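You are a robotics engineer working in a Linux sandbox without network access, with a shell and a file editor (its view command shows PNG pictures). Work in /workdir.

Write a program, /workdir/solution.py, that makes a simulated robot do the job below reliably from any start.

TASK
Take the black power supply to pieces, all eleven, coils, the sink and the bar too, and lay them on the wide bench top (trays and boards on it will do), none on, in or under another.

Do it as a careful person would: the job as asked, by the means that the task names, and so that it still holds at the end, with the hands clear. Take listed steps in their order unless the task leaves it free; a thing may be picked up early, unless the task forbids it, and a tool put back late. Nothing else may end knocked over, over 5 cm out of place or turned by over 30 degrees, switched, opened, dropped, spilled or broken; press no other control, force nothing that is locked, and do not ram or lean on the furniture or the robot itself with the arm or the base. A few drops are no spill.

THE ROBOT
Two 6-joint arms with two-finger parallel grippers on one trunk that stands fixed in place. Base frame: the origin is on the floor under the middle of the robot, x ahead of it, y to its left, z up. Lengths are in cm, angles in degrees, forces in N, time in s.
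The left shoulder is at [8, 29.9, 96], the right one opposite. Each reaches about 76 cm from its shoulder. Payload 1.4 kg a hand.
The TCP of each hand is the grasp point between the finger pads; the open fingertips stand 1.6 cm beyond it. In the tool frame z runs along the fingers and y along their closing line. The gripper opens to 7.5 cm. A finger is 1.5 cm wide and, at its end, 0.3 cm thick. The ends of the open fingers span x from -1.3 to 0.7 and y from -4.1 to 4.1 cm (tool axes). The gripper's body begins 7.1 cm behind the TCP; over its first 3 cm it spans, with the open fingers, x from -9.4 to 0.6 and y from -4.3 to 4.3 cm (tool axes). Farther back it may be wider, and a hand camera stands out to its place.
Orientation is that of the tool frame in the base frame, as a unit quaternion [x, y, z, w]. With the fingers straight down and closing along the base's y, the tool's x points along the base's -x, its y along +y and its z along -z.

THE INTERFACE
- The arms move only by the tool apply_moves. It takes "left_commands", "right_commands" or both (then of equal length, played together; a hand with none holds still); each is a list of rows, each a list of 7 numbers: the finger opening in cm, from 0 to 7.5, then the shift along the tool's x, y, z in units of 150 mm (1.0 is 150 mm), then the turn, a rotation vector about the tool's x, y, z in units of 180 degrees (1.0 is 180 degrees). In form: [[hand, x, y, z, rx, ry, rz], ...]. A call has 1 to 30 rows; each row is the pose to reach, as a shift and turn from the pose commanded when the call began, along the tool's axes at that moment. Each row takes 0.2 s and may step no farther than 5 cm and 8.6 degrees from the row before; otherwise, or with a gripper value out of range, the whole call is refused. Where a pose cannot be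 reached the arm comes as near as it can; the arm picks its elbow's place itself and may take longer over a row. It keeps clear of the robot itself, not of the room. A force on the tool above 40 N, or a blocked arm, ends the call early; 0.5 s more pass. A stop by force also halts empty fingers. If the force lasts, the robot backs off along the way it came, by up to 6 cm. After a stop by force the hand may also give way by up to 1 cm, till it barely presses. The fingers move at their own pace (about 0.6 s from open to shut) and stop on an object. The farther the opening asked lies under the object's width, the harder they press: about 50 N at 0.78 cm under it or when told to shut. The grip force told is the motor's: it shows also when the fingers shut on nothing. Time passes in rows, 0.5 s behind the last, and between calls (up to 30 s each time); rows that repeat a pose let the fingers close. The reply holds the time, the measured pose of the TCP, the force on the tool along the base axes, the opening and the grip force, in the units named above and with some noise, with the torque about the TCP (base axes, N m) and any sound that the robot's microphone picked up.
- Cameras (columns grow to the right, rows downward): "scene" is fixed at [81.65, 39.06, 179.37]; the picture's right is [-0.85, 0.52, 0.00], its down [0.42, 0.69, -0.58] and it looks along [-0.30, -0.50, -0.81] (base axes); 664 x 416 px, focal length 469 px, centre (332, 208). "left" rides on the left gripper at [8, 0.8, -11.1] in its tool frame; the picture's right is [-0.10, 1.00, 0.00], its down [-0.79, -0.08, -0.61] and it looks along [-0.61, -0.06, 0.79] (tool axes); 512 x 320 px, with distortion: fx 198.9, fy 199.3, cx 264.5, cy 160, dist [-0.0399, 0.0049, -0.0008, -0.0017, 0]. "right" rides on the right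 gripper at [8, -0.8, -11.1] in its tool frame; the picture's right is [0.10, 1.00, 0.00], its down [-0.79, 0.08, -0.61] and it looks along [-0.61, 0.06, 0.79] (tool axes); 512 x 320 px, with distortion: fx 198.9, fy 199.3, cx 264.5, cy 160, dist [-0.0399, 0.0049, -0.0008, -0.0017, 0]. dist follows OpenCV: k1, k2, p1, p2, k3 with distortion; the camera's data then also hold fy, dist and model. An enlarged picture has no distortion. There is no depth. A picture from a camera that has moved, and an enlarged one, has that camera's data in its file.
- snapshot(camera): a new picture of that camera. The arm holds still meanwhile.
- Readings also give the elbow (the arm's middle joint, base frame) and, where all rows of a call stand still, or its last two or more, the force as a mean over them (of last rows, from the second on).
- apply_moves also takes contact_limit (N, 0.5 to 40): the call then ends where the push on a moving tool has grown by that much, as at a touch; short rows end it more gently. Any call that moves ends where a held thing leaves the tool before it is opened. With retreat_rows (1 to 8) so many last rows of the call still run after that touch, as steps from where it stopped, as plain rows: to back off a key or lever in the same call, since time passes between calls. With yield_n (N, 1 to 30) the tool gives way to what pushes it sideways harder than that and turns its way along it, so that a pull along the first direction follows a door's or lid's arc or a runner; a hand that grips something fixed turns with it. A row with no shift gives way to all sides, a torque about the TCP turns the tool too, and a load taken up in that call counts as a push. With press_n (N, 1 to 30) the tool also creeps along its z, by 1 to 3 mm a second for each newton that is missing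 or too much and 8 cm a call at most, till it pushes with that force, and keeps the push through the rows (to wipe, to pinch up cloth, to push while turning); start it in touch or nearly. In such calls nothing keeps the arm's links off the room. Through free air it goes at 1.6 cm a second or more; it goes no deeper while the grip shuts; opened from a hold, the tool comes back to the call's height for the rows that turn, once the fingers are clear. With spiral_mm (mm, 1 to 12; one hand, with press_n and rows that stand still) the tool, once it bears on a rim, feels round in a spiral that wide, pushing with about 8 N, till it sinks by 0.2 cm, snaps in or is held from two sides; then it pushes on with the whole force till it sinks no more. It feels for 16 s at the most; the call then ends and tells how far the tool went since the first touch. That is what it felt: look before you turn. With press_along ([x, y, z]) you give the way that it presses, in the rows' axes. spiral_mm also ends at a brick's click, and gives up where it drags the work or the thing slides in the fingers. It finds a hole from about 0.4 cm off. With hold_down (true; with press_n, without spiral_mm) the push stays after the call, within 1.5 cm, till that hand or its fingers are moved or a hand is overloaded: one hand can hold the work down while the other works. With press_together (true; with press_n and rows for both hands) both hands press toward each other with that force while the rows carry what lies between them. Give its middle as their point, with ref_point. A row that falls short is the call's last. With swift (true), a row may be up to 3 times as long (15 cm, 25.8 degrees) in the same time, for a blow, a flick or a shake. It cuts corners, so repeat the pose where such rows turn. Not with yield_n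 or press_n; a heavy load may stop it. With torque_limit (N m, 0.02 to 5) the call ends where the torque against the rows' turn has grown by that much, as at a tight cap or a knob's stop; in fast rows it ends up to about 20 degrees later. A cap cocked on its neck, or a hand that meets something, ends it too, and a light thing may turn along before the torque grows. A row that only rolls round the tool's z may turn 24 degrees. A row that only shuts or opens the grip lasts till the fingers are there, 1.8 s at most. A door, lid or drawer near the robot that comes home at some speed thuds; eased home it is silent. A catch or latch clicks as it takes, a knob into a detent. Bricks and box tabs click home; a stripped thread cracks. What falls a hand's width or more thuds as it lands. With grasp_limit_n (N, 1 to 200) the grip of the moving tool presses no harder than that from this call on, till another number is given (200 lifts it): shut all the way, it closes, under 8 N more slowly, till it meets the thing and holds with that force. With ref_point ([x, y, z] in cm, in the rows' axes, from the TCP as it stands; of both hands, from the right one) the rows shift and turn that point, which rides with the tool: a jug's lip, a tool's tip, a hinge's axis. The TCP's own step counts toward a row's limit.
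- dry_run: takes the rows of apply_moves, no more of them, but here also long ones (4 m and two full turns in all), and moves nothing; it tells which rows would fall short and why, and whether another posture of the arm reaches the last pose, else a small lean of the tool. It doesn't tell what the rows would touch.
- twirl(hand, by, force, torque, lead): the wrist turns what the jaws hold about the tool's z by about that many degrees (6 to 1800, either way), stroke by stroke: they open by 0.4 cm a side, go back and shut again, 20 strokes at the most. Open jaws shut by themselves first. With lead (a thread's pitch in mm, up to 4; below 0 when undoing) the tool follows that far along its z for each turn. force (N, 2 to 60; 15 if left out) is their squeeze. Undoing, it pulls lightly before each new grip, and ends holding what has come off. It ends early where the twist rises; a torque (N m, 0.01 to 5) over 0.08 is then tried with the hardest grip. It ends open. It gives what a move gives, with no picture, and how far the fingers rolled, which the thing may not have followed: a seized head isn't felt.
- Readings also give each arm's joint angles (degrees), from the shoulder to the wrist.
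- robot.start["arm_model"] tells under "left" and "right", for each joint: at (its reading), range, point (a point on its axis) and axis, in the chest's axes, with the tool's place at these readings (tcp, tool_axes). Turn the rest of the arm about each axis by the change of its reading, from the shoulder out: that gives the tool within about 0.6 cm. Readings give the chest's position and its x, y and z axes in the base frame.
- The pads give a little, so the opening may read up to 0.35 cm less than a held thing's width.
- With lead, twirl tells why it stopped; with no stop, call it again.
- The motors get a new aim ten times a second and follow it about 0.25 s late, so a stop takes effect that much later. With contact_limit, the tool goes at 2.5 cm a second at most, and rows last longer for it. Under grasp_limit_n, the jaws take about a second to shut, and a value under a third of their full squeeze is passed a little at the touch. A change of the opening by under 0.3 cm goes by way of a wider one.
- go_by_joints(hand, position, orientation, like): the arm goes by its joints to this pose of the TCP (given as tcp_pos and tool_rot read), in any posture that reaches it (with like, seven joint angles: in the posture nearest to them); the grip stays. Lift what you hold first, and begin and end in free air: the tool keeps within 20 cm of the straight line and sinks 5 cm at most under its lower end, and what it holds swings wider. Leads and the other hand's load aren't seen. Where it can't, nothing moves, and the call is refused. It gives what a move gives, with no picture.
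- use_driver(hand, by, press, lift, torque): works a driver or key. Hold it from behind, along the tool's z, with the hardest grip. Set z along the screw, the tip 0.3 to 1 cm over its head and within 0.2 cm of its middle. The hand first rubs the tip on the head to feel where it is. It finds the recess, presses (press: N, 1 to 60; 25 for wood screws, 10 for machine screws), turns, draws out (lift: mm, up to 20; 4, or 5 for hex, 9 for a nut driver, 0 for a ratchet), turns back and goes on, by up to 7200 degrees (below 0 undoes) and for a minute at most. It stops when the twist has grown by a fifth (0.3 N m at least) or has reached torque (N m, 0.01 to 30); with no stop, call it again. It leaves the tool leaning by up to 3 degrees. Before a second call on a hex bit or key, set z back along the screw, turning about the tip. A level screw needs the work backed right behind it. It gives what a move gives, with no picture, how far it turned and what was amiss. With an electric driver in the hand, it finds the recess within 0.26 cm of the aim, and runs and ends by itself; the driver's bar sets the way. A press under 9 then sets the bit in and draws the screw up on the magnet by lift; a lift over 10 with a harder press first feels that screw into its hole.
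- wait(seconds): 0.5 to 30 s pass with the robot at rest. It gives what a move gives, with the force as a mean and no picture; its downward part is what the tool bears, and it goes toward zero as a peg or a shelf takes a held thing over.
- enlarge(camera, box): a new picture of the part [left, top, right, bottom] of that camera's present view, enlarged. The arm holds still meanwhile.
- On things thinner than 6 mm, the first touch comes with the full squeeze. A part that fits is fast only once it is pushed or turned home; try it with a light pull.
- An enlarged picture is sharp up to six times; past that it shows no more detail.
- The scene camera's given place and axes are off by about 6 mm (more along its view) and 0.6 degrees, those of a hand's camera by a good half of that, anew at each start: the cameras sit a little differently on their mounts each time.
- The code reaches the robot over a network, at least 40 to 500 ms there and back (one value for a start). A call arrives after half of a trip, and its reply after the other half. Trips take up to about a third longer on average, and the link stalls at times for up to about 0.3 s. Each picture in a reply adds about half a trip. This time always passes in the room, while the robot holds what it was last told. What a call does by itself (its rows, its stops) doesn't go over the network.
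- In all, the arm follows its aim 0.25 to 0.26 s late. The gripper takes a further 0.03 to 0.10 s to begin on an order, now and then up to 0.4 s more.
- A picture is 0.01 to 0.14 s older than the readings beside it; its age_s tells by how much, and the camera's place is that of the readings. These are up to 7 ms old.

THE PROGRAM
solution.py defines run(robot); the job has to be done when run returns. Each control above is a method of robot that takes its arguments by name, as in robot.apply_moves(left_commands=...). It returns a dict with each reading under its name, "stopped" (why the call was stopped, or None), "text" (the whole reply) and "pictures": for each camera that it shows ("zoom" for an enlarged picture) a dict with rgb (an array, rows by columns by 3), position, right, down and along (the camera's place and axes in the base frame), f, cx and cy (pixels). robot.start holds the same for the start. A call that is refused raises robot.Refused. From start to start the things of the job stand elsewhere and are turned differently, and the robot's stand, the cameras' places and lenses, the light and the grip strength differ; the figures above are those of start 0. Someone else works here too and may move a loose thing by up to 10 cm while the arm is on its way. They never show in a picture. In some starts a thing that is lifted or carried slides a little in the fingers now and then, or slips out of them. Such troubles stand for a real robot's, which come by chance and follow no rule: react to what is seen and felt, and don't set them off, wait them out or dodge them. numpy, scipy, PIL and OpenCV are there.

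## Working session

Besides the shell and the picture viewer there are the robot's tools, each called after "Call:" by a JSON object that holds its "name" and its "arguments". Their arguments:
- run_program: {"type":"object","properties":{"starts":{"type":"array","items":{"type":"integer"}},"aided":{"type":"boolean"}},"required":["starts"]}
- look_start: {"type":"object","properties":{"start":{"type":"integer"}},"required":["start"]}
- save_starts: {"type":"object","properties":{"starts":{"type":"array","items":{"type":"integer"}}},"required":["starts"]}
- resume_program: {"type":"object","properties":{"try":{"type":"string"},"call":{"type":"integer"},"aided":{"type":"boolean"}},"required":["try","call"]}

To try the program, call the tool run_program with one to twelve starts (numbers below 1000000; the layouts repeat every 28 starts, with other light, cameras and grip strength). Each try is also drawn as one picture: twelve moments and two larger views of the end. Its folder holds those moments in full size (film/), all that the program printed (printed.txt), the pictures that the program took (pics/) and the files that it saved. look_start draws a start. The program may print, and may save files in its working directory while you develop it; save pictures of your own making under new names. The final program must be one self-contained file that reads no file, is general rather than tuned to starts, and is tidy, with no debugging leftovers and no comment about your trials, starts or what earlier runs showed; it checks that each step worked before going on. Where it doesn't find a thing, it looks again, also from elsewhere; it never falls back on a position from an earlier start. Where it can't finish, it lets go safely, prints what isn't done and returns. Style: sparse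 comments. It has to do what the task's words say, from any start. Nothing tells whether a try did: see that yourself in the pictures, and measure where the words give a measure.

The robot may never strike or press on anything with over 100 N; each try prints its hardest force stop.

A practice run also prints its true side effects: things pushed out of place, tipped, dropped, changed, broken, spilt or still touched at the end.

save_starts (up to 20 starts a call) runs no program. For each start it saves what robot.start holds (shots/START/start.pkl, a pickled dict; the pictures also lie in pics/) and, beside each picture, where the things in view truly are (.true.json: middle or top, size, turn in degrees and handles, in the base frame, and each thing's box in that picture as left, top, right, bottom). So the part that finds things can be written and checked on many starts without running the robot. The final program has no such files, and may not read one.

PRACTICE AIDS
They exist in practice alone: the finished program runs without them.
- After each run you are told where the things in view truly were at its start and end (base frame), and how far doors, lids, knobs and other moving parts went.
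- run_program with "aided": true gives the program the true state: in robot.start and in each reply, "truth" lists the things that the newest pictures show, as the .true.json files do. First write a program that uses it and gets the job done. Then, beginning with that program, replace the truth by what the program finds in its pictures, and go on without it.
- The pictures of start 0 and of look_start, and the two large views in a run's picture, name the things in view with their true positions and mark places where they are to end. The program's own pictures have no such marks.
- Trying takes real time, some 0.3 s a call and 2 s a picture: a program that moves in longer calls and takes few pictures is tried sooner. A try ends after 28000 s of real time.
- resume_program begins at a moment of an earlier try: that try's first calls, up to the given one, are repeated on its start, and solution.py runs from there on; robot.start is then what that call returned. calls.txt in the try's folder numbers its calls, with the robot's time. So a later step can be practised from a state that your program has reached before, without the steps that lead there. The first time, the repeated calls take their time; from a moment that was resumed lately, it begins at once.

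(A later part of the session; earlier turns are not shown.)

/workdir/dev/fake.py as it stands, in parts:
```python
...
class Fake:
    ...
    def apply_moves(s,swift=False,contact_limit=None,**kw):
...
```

```bash
cd /workdir && sed -n 305,690p src/d_job.py
```

```text
            there, turned = arm.pose()
            angle = to_rv(turned @ R.T)[2]
            self.belief.x[42:] += np.r_[(there - p + lever - rz(angle) @ lever)[:2], angle]
            self.belief.loosen_supply(2, 6)
            self.let_go(arm)
            if arm is self.right:
                self.park(arm)
        raise Trouble("the supply will not slide")

    def hold_down(self, where):
        self.park(self.left)
        arm, (tip, turns, force) = self.right, where
        self.look(arm, 25)
        turn = max(turns, key=lambda a: min(arm.margin(*self.grip_pose(tip, a, 55, 90, TIP)), 8))
        p, R = self.grip_pose(tip, turn, 55, 90, TIP)
        back = rz(self.belief.x[44] + turn) @ [-5, 0, 3]
        arm.travel(p + back + (FREE_AIR - lowest(p + back, R)) * UP, R, 0)
        arm.move([(p + back, R)], step=2)
        self.holding = "near"
        if not self.sight(arm, 3) or norm(self.grip_pose(tip, turn, 55, 90, TIP)[0] - p) > 2:
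            raise Trouble("the supply has moved")
        p, R = self.grip_pose(tip, turn, 55, 90, TIP)
        arm.move([(p + 1.4 * UP, R)], step=1.5)
        arm.settle(p + 1.4 * UP, R, 0.15, 3)
        arm.shift(-1.7 * UP, step=0.5, hold=1)
        touch = arm.pose()[0]
        for most_give in (6.2, 5):
            way = [braced(touch - 0.5 * UP, R, arm.sign, -push * UP, most_give) for push in (7, force)]
            stop = arm.move(way, step=0.7, hold=2)
            if not stop:
                break
        note('held', self.belief.supply[0].T @ (touch - p), self.belief.supply[0].T @ (arm.pose()[0] - p), arm.get('ft_force'))  # DEV
        if stop or norm(arm.pose()[0] - p) > 1.3:
            raise Trouble("the supply is not held down")
        self.holding = where

    def release(self):
        if self.holding:
            arm, self.holding = self.right, None
            p, R = arm.pose()
            back = -6 * R[:, 2] * [1, 1, 0] + 3 * UP
            arm.move([(p + 1.2 * UP, R, 1.0), (p + back, R)], step=1.5)
            self.park(arm)

    def rank_spots(self, arm, p, R, load, width, known, gap, near=False):
        """Turns and places that would set the load (its corners, gripped at p, R) on bare bench, the best first."""
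        room, heights = self.bench.room(known), self.bench.heights(self.known())
        body, tool = carried_points(p, R, load, width)
        spots = self.bench.cells[::2, ::2][room[::2, ::2] > 1]
        spots = spots[(norm(spots[:, :2] - [6, 30 * arm.sign]) < 68) & (norm(spots[:, :2]) > 36)]
        if self.holding or "board" in self.todo[1:]:
            spots = spots[(spots[:, 1] - self.work_pose[1]) * arm.sign > (6 if arm is self.left else 30)]
        options = []
        for turn, tilt in lattice((-150, 150, 31), (0, 12, 2 if gap < 2.3 else 1)):
            T = rz(turn) @ from_rv(-tilt * R[:, 1])
            outline = body @ T.T
            gaps = self.bench.at(room, spots[:, None] + outline).min(1)
            fall = np.clip(outline[:, 2].min() - (tool @ T[2]).min() + 0.1, 0, 0.6)
            at, gaps = spots[gaps > 1.2] + (fall - outline[:, 2].min()) * UP, gaps[gaps > 1.2]
            points = at[:, None] + tool @ T.T
            clear = (points[..., 2] > np.maximum(self.bench.at(heights, points), BENCH_Z)).all(1)
            at, gaps = at[clear], gaps[clear]
            if len(at):
                margins = arm.margin(at + 2 * UP, np.tile(T @ R, (len(at), 1, 1)))
                aside = norm((at[:, None] + outline)[..., :2] - [self.bench.edge, self.work_pose[1]])
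                packing = -aside.max(1) if near else np.minimum(aside.min(1), 50)
                twist = np.abs(turn - arm.bearing(at) + arm.bearing(p))
                merit = (3 * np.minimum(gaps, gap) + 0.25 * packing + 0.05 * np.minimum(margins, 12)
                         - twist / 120 - tilt / 50 - 3 * fall)
                options += [(m, T, spot) for m, spot in zip(merit[margins > 2], at[margins > 2])]
        return [o[1:] for o in sorted(options, key=lambda o: -o[0])]

    def kept_free(self):
        """A place for the board, the last and the largest piece from inside."""
        if "board" in self.todo[1:]:
            tip, turn, leans, _, width = GRIPS["board"]
            (p, R), load = self.grip_pose(tip, turn, leans[0]), self.seat("board")
            for T, spot in self.rank_spots(self.left, p, R, load, width, self.known(), 2.4, True)[:1]:
                return [spot + (load - p) @ T.T]
        return []

    def carry_way(self, arm, points, spot, S):
        """Poses from where the hand is to above the spot, as low as the things on the way allow."""
        (start, now), heights = arm.pose(), self.bench.heights(self.known())
        rest, t = to_rv(S @ now.T)[2], np.linspace(0, 1, 25)
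        ps, Rs = start + t[:, None] * (spot - start) * [1, 1, 0], rz((t - 1) * rest) @ S
        at = ps[:, None] + points @ tr(Rs)
        floor = np.maximum(self.bench.at(heights, at) + 1.5, BENCH_Z + 3)
        room = np.minimum.accumulate((at[..., 2] - floor).min(1)[::-1])[::-1]
        ps[:, 2] -= np.maximum(np.r_[0, 0, 0, room[:-3]], 0)
        return [(q, arm.leaned(q, T)) for q, T in zip(ps[3::3], Rs[3::3])]

    def choose_spot(self, arm, p, R, load):
        gap = 4 if arm.load == "hood" else self.gap
        pair = arm.load == "coils" and not self.astray
        kept = self.kept_free() if arm is self.left and arm.load != "board" else []
        turns = levelling(load), levelling(load, -R[:, 2])
        for turn, spared in [*itertools.product(turns, (kept, [])), (np.eye(3), [])]:
            S, box = turn @ R, p + (load - p) @ turn.T
            points = np.vstack(carried_points(p, S, box, arm.width)) @ S
            spots = self.rank_spots(arm, p, S, box, arm.width, self.known() + spared, gap, arm.load == "board")
            for T, spot in spots[:600:6]:
                way = self.carry_way(arm, points, spot, T @ S)
                if min(arm.margin(*pose) for pose in way) > 0 and (
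                        not pair or self.plan_parting(upright(spot + (box - p) @ T.T), 0.4)):
                    return way, spot, T @ S
        raise Trouble("there is no room on the bench")

    def lift(self, arm, p, R, load, way, step=0.9):
        """Takes the load along these shifts and on up, above the supply's walls."""
        width, top = arm.width, p + way[-1] * [1, 1, 0] + (CARRY_Z - load[:, 2].min()) * UP
        way = [(p + by, R) for by in way if arm.aim()[0][2] < p[2] + by[2] < top[2]]
        self.check_hold(arm, width, arm.move(way + [(top, arm.leaned(top, R))], step=step))

    def lay(self, arm, p, R, load):
        """Carries what was gripped at p, R to a free spot and sets it down."""
        name, width = arm.load, arm.width
        for attempt in range(3):
            height = arm.aim()[0][2]
            way, spot, S = self.choose_spot(arm, p, R, load)
            note('lay', name, spot, 'turn', to_rv(S @ R.T))  # DEV
            sag = np.clip(arm.lag(), 0, 3) * UP
            way = [(q + sag, T) for q, T in way + [(spot + 2.5 * UP, S)]]
            self.check_hold(arm, width, arm.move(way, step=2.5))
            self.check_hold(arm, width, arm.approach(spot - 0.3 * UP, S, step=0.6, hold=1))
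            there, S = arm.pose()
            box = there + (load - p) @ R @ S.T
            note('down', there - spot, arm.get('ft_force'), arm.width)  # DEV
            if there[2] - spot[2] < 2.2 + attempt:
                self.astray.pop(name, None)
                self.bench.laid[name] = upright(box)
                self.let_go(arm)
                return
            self.bench.laid[f"in the way of the {name} {attempt}"] = box
            top = there + (height - there[2]) * UP
            arm.move([(there + 3 * UP, S), (top, arm.leaned(top, S))], step=1.5)
        raise Trouble("it cannot be set down")

    def register(self, arm, name, box, others, reach):
        """How well the piece shows about this box from where the hand is, and the shift that fits best."""
        view = self.view(arm.photo(box, 35), name, others)
        shifts = lattice((-reach, reach, 21), (-reach, reach, 21), (0, 0, 1))
        scores = view.score(BODIES[name], np.tile(box_axes(box)[0].T, (len(shifts), 1, 1)), box.mean(0) + shifts)
        best = np.argmax(scores - 0.1 * norm(shifts))
        note('register', name, '%.2f' % scores[best], shifts[best]); keep(arm, view.cam.pic, 'register', boxes=BODIES[name].parts_in(box + shifts[best]))  # DEV
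        return scores[best], shifts[best]

    def confirm(self, arm, name):
        """Checks that the piece lies where it was put; if not, it counts as astray."""
        box = self.bench.laid[name]
        arm.travel(*arm.viewpoint(box.mean(0), 22 + BODIES[name].size.max()), 7.5)
        del self.bench.laid[name]
        self.astray[name] = box.mean(0)
        self.set_down.add(name)
        score, shift = self.register(arm, name, box, [], 1.5)
        if score > FOUND:
            self.bench.laid[name] = box + shift / 2
            del self.astray[name]
        else:
            self.failures[name] += 1

    # The steps

    def plan_strokes(self, axis):
        """The lean and the yaws that turn a screw farthest at one stroke."""
        plans = []
        for lean in (15, 25, 35):
            yaws = self.left.bearing(axis) + np.arange(-120, 121, 5)
            R = hand(yaws, lean)
            fine = self.left.margin(axis + 0.5 * UP - R[..., 2], R) > 7
            runs = np.cumsum(~fine)
            yaws = yaws[fine & (runs == runs[24])]
            if len(yaws) > 10:
                plans.append((np.ptp(yaws) - lean, lean, yaws[0], yaws[-1]))
        if not plans:
            raise Trouble("the screw is out of reach")
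        return max(plans)[1:]

    def unscrew(self, name):
        arm, head = self.left, np.r_[SCREWS[name], 9.45]
        self.arrange()
        self.survey(arm, self.work_pose[1] + 28)
        lean, first, last = self.plan_strokes(self.world(head))
        middle = (first + last) / 2
        note('strokes', lean, first, last)  # DEV
        self.descend(arm, *self.hover(arm, (head, middle - self.belief.x[44], lean), 3.2))

        def poses(a, b):
            axis = self.world(head) + min(self.turned[name], 1200) / 360 * 0.08 * UP
            return [(axis - R[:, 2], R) for R in hand(np.linspace(a, b, int(abs(b - a) / 20) + 2)[1:], lean)]

        arm.move(poses(middle, first), turn=25, swift=True)
        give = 0.05
        while self.turned[name] < 2400:
            arm.settle(*poses(first, first)[0], 0.15)
            self.close_on(arm, 1.2, 0.35)
            if arm.move(poses(first, last), turn=25, swift=True):
                raise Trouble("the screw jams")
            self.turned[name] += last - first
            if self.turned[name] > SCREW_HOLDS:
                (p, R), aim = arm.pose(), arm.aim()
                arm.shift(1.1 * UP, step=0.5)
                rise = arm.pose()[0][2] - p[2]
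                note('rise', self.turned[name], rise)  # DEV
                if rise > give + 0.27:
                    arm.shift(0.9 * UP, step=0.5)
                    note('rise more', arm.pose()[0][2] - p[2] - rise)  # DEV
                    if arm.pose()[0][2] - p[2] > rise + 0.4:
                        break
                give = min(give, rise)
                arm.move([aim], step=0.5)
            arm.grip(3.2)
            arm.move(poses(last, first), turn=25, swift=True)
        else:
            raise Trouble("the screw does not come out")
        arm.load, load = name, self.world(head * [1, 1, 0] + corners((-0.9, 0.9, -0.9, 0.9, 8.1, 10.3)))
        self.lift(arm, p, R, load - 1.5 * UP, [2.5 * UP])
        self.lay(arm, p, R, load)
        self.confirm(arm, name)

    def lift_hood(self):
        self.park(self.left)
        for swing in (-25, 25, 0):
            self.look(self.right, swing)
        for y in (-22, -42):
            self.survey(self.right, y)
        arm, grip = self.choose_grip([self.right, self.left], TAB, (0, 90, 180, 270), range(10, 71, 5),
                                     [(0, k * UP) for k in (0, 5, 11.5)])
        note('hood', arm.name, grip)  # DEV
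        if arm is self.left:
            self.park(self.right)
        self.look(arm)
        width = 3.15 if grip[1] % 180 else 0.25
        p, R = self.hover(arm, grip, width + 2.4)
        self.descend(arm, p, R)
        self.close_on(arm, width, 0.2 + width / 10)
        arm.load, load, (p, R) = "hood", self.seat("hood"), arm.pose()
        self.belief.loosen_supply(0.5, 2)
        for height in (2, 4.5, 7.5, 10, 10.4):
            stop = arm.approach(p + height * UP, R, step=0.7, hold=1)
            note('hood up', arm.pose()[0] - p, to_rv(arm.pose()[1] @ R.T), arm.get('ft_force'), arm.width)  # DEV
            self.check_hold(arm, width, stop)
        if arm.pose()[0][2] < p[2] + 9:
            raise Trouble("the hood does not come off")
        self.lay(arm, p, R, load)
        self.confirm(arm, "hood")
        self.park(arm)

    def pull(self, arm, name):
        start, slack, width = arm.pose(), arm.lag(), arm.width
        for rise in (2.8, 1.2, 1.2, 1.2, 1.2, 1.2):
            stop = arm.shift(rise * UP, step=0.3, hold=1)
            note('pull', arm.lag() - slack, arm.pose()[0][2] - start[0][2], arm.get('ft_force'), arm.width)  # DEV
            risen = arm.pose()[0][2] > start[0][2] + 1.2
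            if "pop" in arm.reply["text"] or risen and arm.lag() - slack < 1.2 and arm.width > width - 0.5:
                self.loose.add(name)
            if name in self.loose:
                arm.load = name
            if stop and "right hand" in stop:
                self.holding = "near"
            self.check_hold(arm, width, stop)
            if risen and name in self.loose:
                return
        arm.move([start], step=0.5)
        raise Trouble("it does not come loose")

    def take_out(self, name):
        arm, (tip, turn, leans, opening, width) = self.left, GRIPS[name]
        where = ON_FLOOR if name == "board" else ON_BOARD
        if self.holding != where:
            self.release()
            self.arrange()
            self.memorize(SIDES[:2])
            self.hold_down(where)
        else:
            self.memorize(SIDES[:1])
        self.survey(arm, self.work_pose[1] + 28)
        self.look(arm, 20)
        _, grip = self.choose_grip([arm], tip, [turn], leans, [(0, 0 * UP), (0, 3 * UP)])
        p, R = self.hover(arm, grip, opening)
        self.descend(arm, p, R)
        if name == "bar":
            arm.grip(0)
            if arm.width > width + 0.45:
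                arm.grip(opening)
                arm.shift(0.4 * UP)
        self.close_on(arm, width)
        p, R = arm.pose()
        load = self.world(corners(bounds(PIECES[name])))
        self.pull(arm, name)
        self.belief.loosen_supply(0.3, 1)
        if name == "board":
            self.release()
        self.lift(arm, p, R, load, WAYS_OUT.get(name, [(0, 0, 0)]) @ self.belief.supply[0].T)
        self.lay(arm, p, R, load)
        if name != "coils":
            self.confirm(arm, name)

    def locate(self, arm, box, shape, reach, turns, step=0.2):
        """Where the shape, expected in the box, is seen from where the hand is."""
        cam = arm.photo(box, 10 + 8 * reach)
        axes, middle = box_axes(box)[0], np.r_[box.mean(0)[:2], box[:, 2].min()]
        R = rz(np.degrees(np.arctan2(axes[0, 1], axes[0, 0])))
        score, seen = match_shape(cam.into(R, middle), shape, reach, turns, step)
        R = cam.R.T @ seen.R
        found = (corners(bounds(shape.boxes)) - seen.c) @ R.T + cam.c
        note('locate %.2f' % score, found.mean(0) - box.mean(0), to_rv(R)[2]); keep(arm, cam.pic, 'locate', seen=(seen.R, seen.c), shape=shape.__dict__)  # DEV
        return score, found

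    def plan_pick(self, arm, hull, parts, obstacles, spare=0.05, play=1.4):
        """The best grip on a loose thing: merit, the hand's pose, the way out, width and opening; or None."""
        obstacles = [box for box in obstacles if box_distance(hull.mean(0), [box]) < 18]
        clutter = self.bench.foreign(self.known() + [hull], 4)
        grips = grips_on(hull, parts, play)
        ps, Rs, widths, openings, merits = grips
        tips = np.tile(lattice((-0.7, 0.6, 2), (-0.5, 0.5, 2), (0, TIP[2], 2)), (len(ps), 1, 1))
        tips[..., 1] *= openings[:, None]
        points = ps[:, None] + tips @ tr(Rs)
        rooms = np.minimum(box_distance(points, obstacles + parts), points[..., 2] - BENCH_Z).min(1)
        ps, Rs, widths, openings, merits, rooms = (v[rooms > spare] for v in (*grips, rooms))
        if not len(ps):
            return None
        margins = np.minimum(arm.margin(ps, Rs), arm.margin(ps + 3 * UP, Rs))
        merits = merits + np.where(margins > 5 * spare, 0.2 * np.minimum(margins, 12), -np.inf)
        for p, R in self.tried:
            merits -= 3 * ((norm(ps - p) < 1.5) & (norm(to_rv(Rs @ R.T)) < 25))
        hopes, best = merits - 7 * np.exp(-np.minimum(rooms, 0.7) / 0.3), (-np.inf,)
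        for i in np.argsort(-hopes)[:1500]:
            if hopes[i] <= best[0] + 0.1:
                break
            p, R = ps[i], Rs[i]
            shut, wide = (p + hand_points(w, 0.8) @ R.T for w in (max(widths[i] - 0.3, 0), openings[i]))
            for up in (unit(UP - R[:, 1] * R[2, 1]), -R[:, 2]):
                path = np.vstack([np.outer((0, 0.8, 1.6, 2.4), up), 3 * up + np.outer((0, 1, 2, 4), UP)])[:, None]
                room = min(clearance(wide + path, obstacles + parts), clearance(shut + path[::2], obstacles))
                merit, swept = merits[i] - 7 * np.exp(-min(room, 0.7) / 0.3), wide + path
                if room > spare and merit > best[0] and (swept[..., 2] > self.bench.at(clutter, swept)).all():
                    best = merit, p, R, up, widths[i], openings[i]
        return best if len(best) > 1 else None

    def plan_parting(self, pair, spare=0.05):
        """The best grip on one coil of the pair, that coil's box and the other's; or None."""
        others = [box for name, box in self.bench.laid.items() if name != "coils"] + self.known()[:1]
        plans = [(self.plan_pick(self.left, a, [a], others + [b], spare), a, b)
                 for a, b in itertools.permutations(halves(pair))]
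        return max((plan for plan in plans if plan[0]), key=lambda plan: plan[0][0], default=None)

    def part_coils(self):
        arm, pair = self.left, self.bench.laid["coils"]
        shape = Shape(np.array(PIECES["coils"]) - [4.3, 4.3, -3.6, -3.6, 1.4, 1.4],
                      [e for x in (-1.25, 1.25) for e in outline(x - 0.62, x + 0.62, -1.15, 1.15, 3.7)])
        if norm(arm.pose()[0] - pair.mean(0)) > 15:
            arm.travel(*arm.viewpoint(pair.mean(0), 24), 7.5)
        for _ in range(4):
            score, pair = self.locate(arm, pair, shape, 2, range(-12, 13, 4))
            plan = self.plan_parting(pair)
            if score < 0.3 or plan is None:
                self.astray = dict.fromkeys(("coils", "second coil"), self.bench.laid.pop("coils").mean(0))
                raise Trouble("the coils do not stand as they were put")
            (_, p, R, up, width, opening), taken, left = plan
            if norm(arm.pose()[0] - p - 4 * UP) < 2.5 and abs(to_rv(R @ arm.pose()[1].T)[2]) < 20:
                break
            top = p + (FREE_AIR - lowest(p, R)) * UP
            arm.travel(top, arm.leaned(top, R), opening)
            arm.move([(p + 4 * UP, arm.leaned(p + 4 * UP, R))])
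        arm.grip(opening)
        self.descend(arm, p, R, up)
        self.close_on(arm, width)
        arm.load, self.bench.laid["coils"], (p, R) = "second coil", left, arm.pose()
        self.lift(arm, p, R, taken + 1.5 * UP, [3 * UP], 1.2)
        self.lay(arm, p, R, taken)
        self.confirm(arm, "second coil")
        self.confirm(arm, "coils")

    # Pieces that went astray

    def seek(self, arm, name, centre, reach, others):
        """Looks at the place from three sides: how sure it is that the piece is there, and its box."""
        body, cams = BODIES[name], []
        half, beside = reach + body.size.max() / 3, name != "hood" and self.in_supply(centre, 6)
        for swing, tilt in SIDES:
            arm.travel(*arm.viewpoint(centre, 21 + half, swing * arm.sign, tilt), 7.5)
            tied = beside and self.sight(arm)
            cam = arm.photo(centre + corners((-half, half, -half, half, -2, 3)))
            cams.append((cam.into(*self.belief.supply), tied))
        if beside and not any(tied for _, tied in cams):
```

```bash
cd /workdir && ls runs/031_start207 runs/031_start207/pics | head -30; cat dev/build.sh; cat dev/final.sh; ls dev
```

```text
runs/031_start207:
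calls.txt
film
film.png
pics
printed.txt
solution.py

runs/031_start207/pics:
000_left.json
000_left.png
000_right.json
000_right.png
000_scene.json
000_scene.png
002_zoom.json
002_zoom.png
005_zoom.json
005_zoom.png
007_zoom.json
007_zoom.png
009_zoom.json
009_zoom.png
012_zoom.json
012_zoom.png
014_zoom.json
014_zoom.png
017_zoom.json
017_zoom.png
019_zoom.json
#!/bin/bash
# usage: build.sh ["python line"]  (development build)
cd /workdir; cat src/*.py dev/hooks2.py > solution.py; echo "$1" >> solution.py; python3 -c "import solution"
#!/bin/bash
cd /workdir; cat src/*.py | grep -v '# DEV$' > solution.py; python3 - <<'E'
import ast,re,collections
s=open('solution.py').read();t=ast.parse(s)
words=collections.Counter(re.findall(r'[A-Za-z_]\w*',s))
print('once:',[w for w,c in words.items() if c==1 and re.search(r'(def |class |^|self\.)'+w+r'\b *(\(|=|,|:)',s,re.M)])
for i,l in enumerate(s.split('\n'),1):
    if len(l)>120: print(i,len(l),l.strip()[:70])
print(len(s.split('\n')),'lines', re.findall(r'note\(|keep\(|pickle|open\(|DEV',s))
E
python3 -c "import solution"
base.py
build.sh
cal1.py
cal2.py
calrun.py
colours.py
crops.py
downs.py
drops.py
ed.py
fake.py
fake_extra.py
final.sh
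final_031.py
fits.py
g1.py
g2.py
hooks.py
hooks2.py
inner.py
kin.py
lay.py
lib0.py
m1.py
m2.py
m3.py
map.py
maps.py
mem_test.py
mont.py
odds.py
one.py
ov.py
p1.py
phantoms.py
picks.py
rec.sh
rec2.sh
reg.py
regs.py
res.sh
search_proto.py
search_test.py
seeks.py
seg.sh
shape.py
show.py
src_018
src_022
src_024
src_029
src_before_recovery
src_old
st.py
story.sh
strays.py
tips.py
tips2.py
tr.sh
truth.py
util.py
v1.py
vis0.py
x1.py
x2.py
x3.py
x4.py
x5.py
x6.py
x7.py
x8.py
xlib.py
xlook.py
```

```bash
cd /workdir && cat dev/hooks2.py; ls runs/031_start207/pics | grep png | tr '\n' ' '; echo; cat runs/031_start207/printed.txt | head -5; cat dev/mont.py
```

```text
# ---- development hooks ----
import pickle, traceback, time
T0=time.time();LIMIT=2400
np.set_printoptions(precision=2, suppress=True, linewidth=220)
LOG = []; SPY = [None]
def note(*a): print('[%d %.0f]' % (SPY[0].n, SPY[0].t), *a, *(['wall %d'%(time.time()-T0)] if a[0] in('=====','end') else []))
def keep(a, pic, tag, **kw):
    LOG.append(dict(side=a.name, tag=tag, pic=pic, x=a.belief.x.copy(), P=a.belief.P.copy(), tip=a.tip_seen.copy(), cam=a.camera_pose(pic), n=SPY[0].n, truth=SPY[0].last, **kw))
class Spy:
    def __init__(self, robot):
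        self.r=robot;self.start=robot.start;self.Refused=robot.Refused;self.n=0;self.t=0;self.last=robot.start.get('truth')
    def __getattr__(self, k):
        f=getattr(self.r,k)
        def g(**kw):
            self.n+=1
            if time.time()-T0>LIMIT: note('TROUBLE time');raise KeyboardInterrupt
            r=f(**kw);self.t=r.get('time',self.t);self.last=r.get('truth')
            if k not in('enlarge','snapshot'):
                for l in r['text'].split('\n'):
                    if l and not l.startswith(('left_', 'right_', 'time', 'chest', 'left joints', 'right joints','stops so far')): note('>>', l[:200])
            return r
        return g
_run=run;_step=Job.step;_back=Job.back_off
def snap(job,name):
    st={k:v for k,v in job.__dict__.items() if k not in('left','right')}
    st['past']=[((c.pic,c.R,c.c),b) for c,b in job.past]
    arms={a.name:{k:v for k,v in a.__dict__.items() if k not in('robot','belief','reply','other')} for a in(job.left,job.right)}
    pickle.dump((st['belief'].__dict__,st['bench'].__dict__,{k:v for k,v in st.items() if k not in('belief','bench')},arms),open('state_%d.pkl'%SPY[0].n,'wb'))
def step(self):
    name='prepare' if self.work_pose is None else 'recover' if self.astray else self.todo[0]
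    note('=====',name,self.belief.x[42:],list(self.astray) or '');snap(self,name)
    if name==STOP or STOP=='main' and name!='recover' and SPY[0].n>1 and not DR: raise KeyboardInterrupt
    try: _step(self)
    except Trouble as e:
        note('TROUBLE',e,[f.name+':%d'%f.lineno for f in traceback.extract_tb(e.__traceback__)[1:]],'w',self.left.width,self.right.width);snap(self,name)
        if HALT and any(h in str(e) for h in HALT): raise KeyboardInterrupt
        raise
    except Exception: note('Error',traceback.format_exc()[-700:]);raise
Job.step=step
STOP=None;HALT=();RESUME=None
_init=Job.__init__
def init(self,robot):
    if RESUME: robot.start=robot.wait(seconds=.5)
    _init(self,robot)
    if RESUME:
        import glob,os
        f=RESUME
        if isinstance(f,list):
            import re
            miss=lambda f:abs(robot.start['time']-float(re.search(r'\[%s (\d+)\] ====='%re.search(r'(\d+).pkl',f[0])[1],open(os.path.dirname(f[0])+'/printed.txt').read())[1]))
            f,d=min(f,key=miss);DR.update(d);note('RESUME',f,d)
        b,be,st,arms=pickle.load(open(f,'rb'));st['missing']=dict(st['missing']);st.pop('tried',0)
        self.belief.__dict__.update(b);self.bench.__dict__.update(be);self.__dict__.update(st);self.past=[(Camera(*c),b) for c,b in st.get('past',[])]
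        for a in(self.left,self.right): a.__dict__.update(arms[a.name])
Job.__init__=init
def run(robot):
    global T0;T0=time.time();SPY[0]=robot=Spy(robot)
    try: _run(robot)
    except KeyboardInterrupt: pass
    except Exception: print('Error',traceback.format_exc()[-900:])
    finally: pickle.dump(LOG, open('log.pkl', 'wb'))
    note('end');print(' '*2100)
WATCH=None
_play=Arm.play
def play(self,ps,Rs,opening=None,**o):
    if not(WATCH and self.opening==0 and opening is None and self.width>.1): return _play(self,ps,Rs,opening,**o)
    for i in range(0,len(ps),5):
        s=_play(self,ps[i:i+5],Rs[i:i+5],None,**o);r=self.reply;T=self.robot.snapshot(camera=self.name).get('truth');T=T.get('things',[]) if isinstance(T,dict) else T
        p,R=self.pose()
        note('w',self.width,p,[(np.array(t['centre'])-p,t['yaw'],t['tilt']) for t in T if WATCH in t['name']])
        if s: return s
Arm.play=play
DROPS={};DR={};JOB=[None]
_play2=Arm.play
def play2(self,ps,Rs,opening=None,**o):
    name=self.load
    if not(name in DR and self.opening==0 and opening is None and self.width>.1): return _play2(self,ps,Rs,opening,**o)
    L=np.cumsum(norm(np.diff(np.vstack([self.cmd[0],ps]),axis=0)))
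    if L[-1]<DR[name]: DR[name]-=L[-1];return _play2(self,ps,Rs,opening,**o)
    k=int(np.argmax(L>=DR.pop(name)))+1
    _play2(self,ps[:k],Rs[:k],None,**o);note('DROP',name,self.pose()[0]);self.grip(self.width+1.3,3);self.grip(0)
    return 'the held thing left the tool'
Arm.play=play2
_init2=Job.__init__
def init2(self,robot):
    T=robot.start.get('truth');T=T.get('things',[]) if isinstance(T,dict) else T or []
    _init2(self,robot);JOB[0]=self
    for t in T:
        if t['name']=='black supply hood': DR.update(DROPS.get(tuple(t['centre'][:2]),{}))
    DR.update(DROPS.get('all',{}))
Job.__init__=init2
_put=Job.put_off
def put(self,name):
    note('TROUBLE put off',name)
    if 'put off' in HALT: raise KeyboardInterrupt
    _put(self,name)
Job.put_off=put
000_left.png 000_right.png 000_scene.png 002_zoom.png 005_zoom.png 007_zoom.png 009_zoom.png 012_zoom.png 014_zoom.png 017_zoom.png 019_zoom.png 021_zoom.png 024_zoom.png 026_zoom.png 029_zoom.png 031_zoom.png 048_zoom.png 050_zoom.png 053_zoom.png 119_zoom.png 121_zoom.png 124_zoom.png 126_zoom.png 178_zoom.png 181_zoom.png 184_zoom.png 186_zoom.png 188_zoom.png 190_zoom.png 192_zoom.png 194_zoom.png 212_zoom.png 216_zoom.png 218_zoom.png 220_zoom.png 224_zoom.png 227_zoom.png 234_zoom.png 236_zoom.png 238_zoom.png 260_zoom.png 262_zoom.png 264_zoom.png 267_zoom.png 269_zoom.png 271_zoom.png 275_zoom.png 277_zoom.png 279_zoom.png 282_zoom.png 285_zoom.png 298_zoom.png 300_zoom.png 312_zoom.png 314_zoom.png 316_zoom.png 320_zoom.png 323_zoom.png 336_zoom.png 338_zoom.png 340_zoom.png 343_zoom.png 346_zoom.png 359_zoom.png 361_zoom.png 363_zoom.png 367_zoom.png 370_zoom.png 383_zoom.png 385_zoom.png 387_zoom.png 390_zoom.png 393_zoom.png 406_zoom.png 408_zoom.png 410_zoom.png 413_zoom.png 416_zoom.png 429_zoom.png 431_zoom.png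 433_zoom.png 436_zoom.png 439_zoom.png 452_zoom.png 454_zoom.png 464_zoom.png 466_zoom.png 468_zoom.png 471_zoom.png 474_zoom.png 487_zoom.png 489_zoom.png 491_zoom.png 494_zoom.png 497_zoom.png 510_zoom.png 512_zoom.png 514_zoom.png 517_zoom.png 520_zoom.png 
fan: it slipped
bar: the supply is not held down
bar: the supply is not held down
bar: the supply is not held down
bar: the supply is not held down
import sys,cv2,numpy as np
def mont(ims,cols,out,labels=None,scale=1):
    ims=[cv2.imread(i) if isinstance(i,str) else i for i in ims]
    if scale!=1: ims=[cv2.resize(i,None,fx=scale,fy=scale,interpolation=cv2.INTER_CUBIC if scale>1 else cv2.INTER_AREA) for i in ims]
    h=max(i.shape[0] for i in ims);w=max(i.shape[1] for i in ims)
    rows=(len(ims)+cols-1)//cols
    M=np.zeros((rows*h,cols*w,3),np.uint8)
    for k,i in enumerate(ims):
        y,x=k//cols*h,k%cols*w
        M[y:y+i.shape[0],x:x+i.shape[1]]=i
        if labels: cv2.putText(M,str(labels[k]),(x+4,y+16),0,0.55,(0,255,255),2)
    cv2.imwrite(out,M)
if __name__=='__main__':
    out=sys.argv[1];cols=int(sys.argv[2]);sc=float(sys.argv[3]);fs=sys.argv[4:]
    mont(fs,cols,out,[f.split('/')[-1] for f in fs],sc)
```

View /workdir/runs/031_start207/film.png

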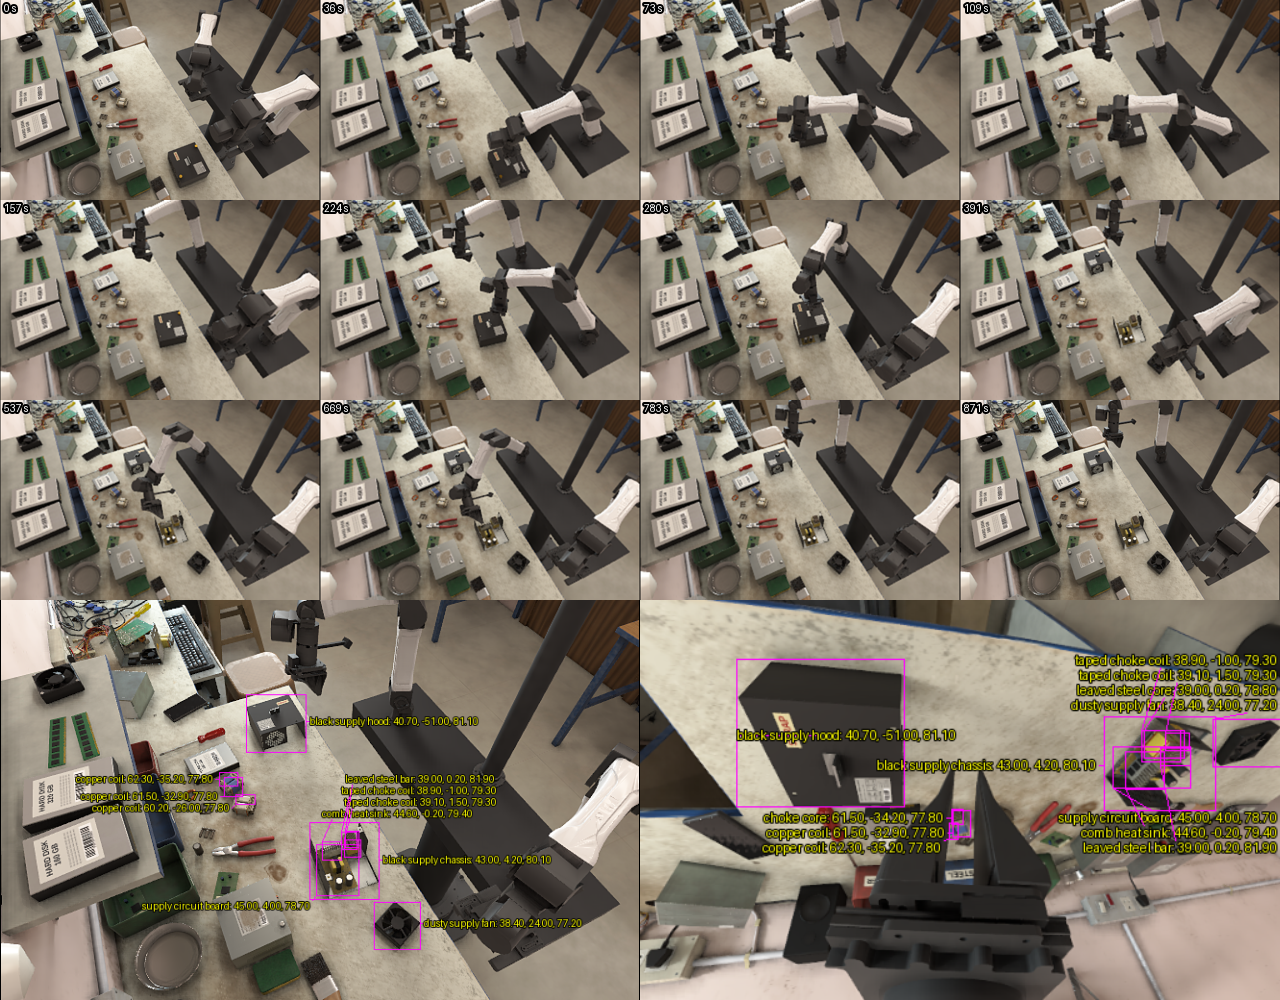

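```bash
cd /workdir && ls runs | tail -3 && dev/build.sh "HALT=('not held down',)" && tail -1 solution.py && cd runs/031_start207/pics && python3 ../../../dev/mont.py /workdir/viz/a.png 3 0.8 224_zoom.png 227_zoom.png 282_zoom.png 285_zoom.png 320_zoom.png 323_zoom.png
```

```text
031_start209
031_start210
031_start211
HALT=('not held down',)
```

Call:
{"name": "run_program", "arguments": {"starts": [207,210], "aided": false}}

```text
start 207: the program ran to its end; ended at 621 s after 355 calls; force stops 1, the hardest at 40 N; side effects: none; picture: runs/032_start207/film.png
truly, at the start (base frame, cm): wide bench top top [50.0, -2.0, 76.0], turned -90.0 degrees; black supply chassis middle [44.5, 23.5, 80.1], turned -94.0 degrees; dusty supply fan middle [39.2, 26.8, 80.2], turned -94.0 degrees; black supply hood middle [44.5, 23.5, 81.4], turned -94.0 degrees; brass hood screw middle [51.0, 28.1, 84.9], turned -94.0 degrees; brass hood screw middle [38.0, 18.9, 84.9], turned -94.0 degrees; dust brush middle [60.0, 33.0, 76.8], turned -86.0 degrees; thumb screw middle [64.2, 15.0, 84.9], turned -90.0 degrees
truly, at the end (base frame, cm): wide bench top top [50.0, -2.0, 76.0], turned -90.0 degrees; black supply chassis middle [43.2, 3.1, 80.1], turned -95.0 degrees; supply circuit board middle [45.2, 2.9, 78.7], turned -95.0 degrees; dusty supply fan middle [45.5, 55.3, 80.0], turned -30.0 degrees; leaved steel core middle [39.2, -0.9, 78.8], turned -95.0 degrees; taped choke coil middle [38.3, 47.8, 77.8], turned -19.0 degrees; leaved steel bar middle [46.5, 46.4, 76.6], turned -20.0 degrees; black supply hood middle [40.8, -52.0, 81.1], turned 179.0 degrees; brass hood screw middle [36.1, 55.4, 77.1], turned 80.0 degrees; brass hood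 screw middle [41.1, 53.6, 77.1], turned -169.0 degrees; pliers middle [65.4, -12.8, 76.8], turned -15.0 degrees; choke core middle [60.6, -24.7, 77.8], turned -125.0 degrees; copper coil middle [61.6, -23.9, 77.8], turned -125.0 degrees; thumb screw middle [64.2, 15.0, 84.9], turned -90.0 degrees; copper coil middle [60.2, -26.0, 77.8], turned -125.0 degrees; supply hood middle [70.0, 10.0, 80.4], turned -90.0 degrees
truly, parts that move: scrap scale tare button slides from 0 (shut) to 2 (open) mm: -0 at the start, -0 to -0 on the way, -0 at the end
e 0.57 share 0.70 surprise 14.1 [ 0.52 -0.15  0.1 ]
[346 605] sight r score 0.46 share 0.68 surprise 17.8 [0.43 0.44 0.08]
[349 611] sight r score 0.40 share 0.56 surprise 5.3 [ 0.25  0.09 -0.04]
[355 621] held [-1.04  0.75  1.46] [-1.07  1.13  2.  ] [ 0.8 -0.7 -0.3]
[355 621] TROUBLE the supply is not held down ['step:1989', 'take_out:1645', 'hold_down:1405'] w 7.45 0.03
[355 621] end wall 1026

start 210: the program ran to its end; ended at 685 s after 417 calls; force stops 0; side effects: none; picture: runs/032_start210/film.png
truly, at the start (base frame, cm): black supply chassis middle [46.4, -1.6, 80.1], turned -89.0 degrees; dusty supply fan middle [40.8, 1.3, 80.2], turned -89.0 degrees; black supply hood middle [46.4, -1.6, 81.4], turned -89.0 degrees; brass hood screw middle [52.5, 3.5, 84.9], turned -89.0 degrees; brass hood screw middle [40.2, -6.7, 84.9], turned -89.0 degrees; scrap scale tare button middle [65.4, 46.0, 77.9], slid to -0.0 (shut 0.0, open 0.2); choke core middle [65.6, -29.7, 77.8], turned -125.0 degrees; copper coil middle [65.2, -31.0, 77.8], turned -125.0 degrees
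truly, at the end (base frame, cm): wide bench top top [55.0, -7.0, 76.0], turned -90.0 degrees; black supply chassis middle [43.8, 0.2, 80.1], turned -97.0 degrees; supply circuit board middle [46.4, 16.2, 77.9], turned -33.0 degrees; dusty supply fan middle [53.9, 43.2, 80.0], turned -27.0 degrees; taped choke coil middle [47.8, 39.2, 77.8], turned -27.0 degrees; taped choke coil middle [54.8, 36.8, 77.8], turned -97.0 degrees; black supply hood middle [46.9, -55.6, 81.1], turned -87.0 degrees; brass hood screw middle [54.8, 48.2, 77.1], turned -44.0 degrees; copper coil middle [65.2, -31.0, 77.8], turned -125.0 degrees; choke core middle [65.6, -29.7, 77.8], turned -125.0 degrees; choke core middle [66.5, -39.2, 77.8], turned -70.0 degrees; copper coil middle [66.5, -37.9, 77.8], turned -70.0 degrees
truly, parts that move: scrap scale tare button slides from 0 (shut) to 2 (open) mm: -0 at the start, -0 to -0 on the way, -0 at the end; supply fan wheel turns from 0 (shut) to 360 (open) degrees: 0 at the start, 0 to 0 on the way, 0 at the end; supply rocker switch turns from -11 (shut) to 11 (open) degrees: -11 at the start, -11 to -11 on the way, -11 at the end
0.98] close [ 0.96  0.27 -0.02] up [0.02 0.   1.  ] 3.2 4.6
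[399 655] sight l score 0.52 share 0.73 surprise 3.5 [-0.09  0.02  0.03]
[407 666] free [0. 0. 0.] 1.3325396732829375 [ 0.5  0.3 -3.1] 3.14
[408 669] lay board [48.   16.   78.65] turn [-1.93 -2.56 39.99]
[410 675] down [-0.08  0.04  0.08] [ 0.3 -0.1  1.2] 3.14
[414 679] register board 2.37 [0.   0.15 0.  ]
Done.
[417 685] end wall 1157
```

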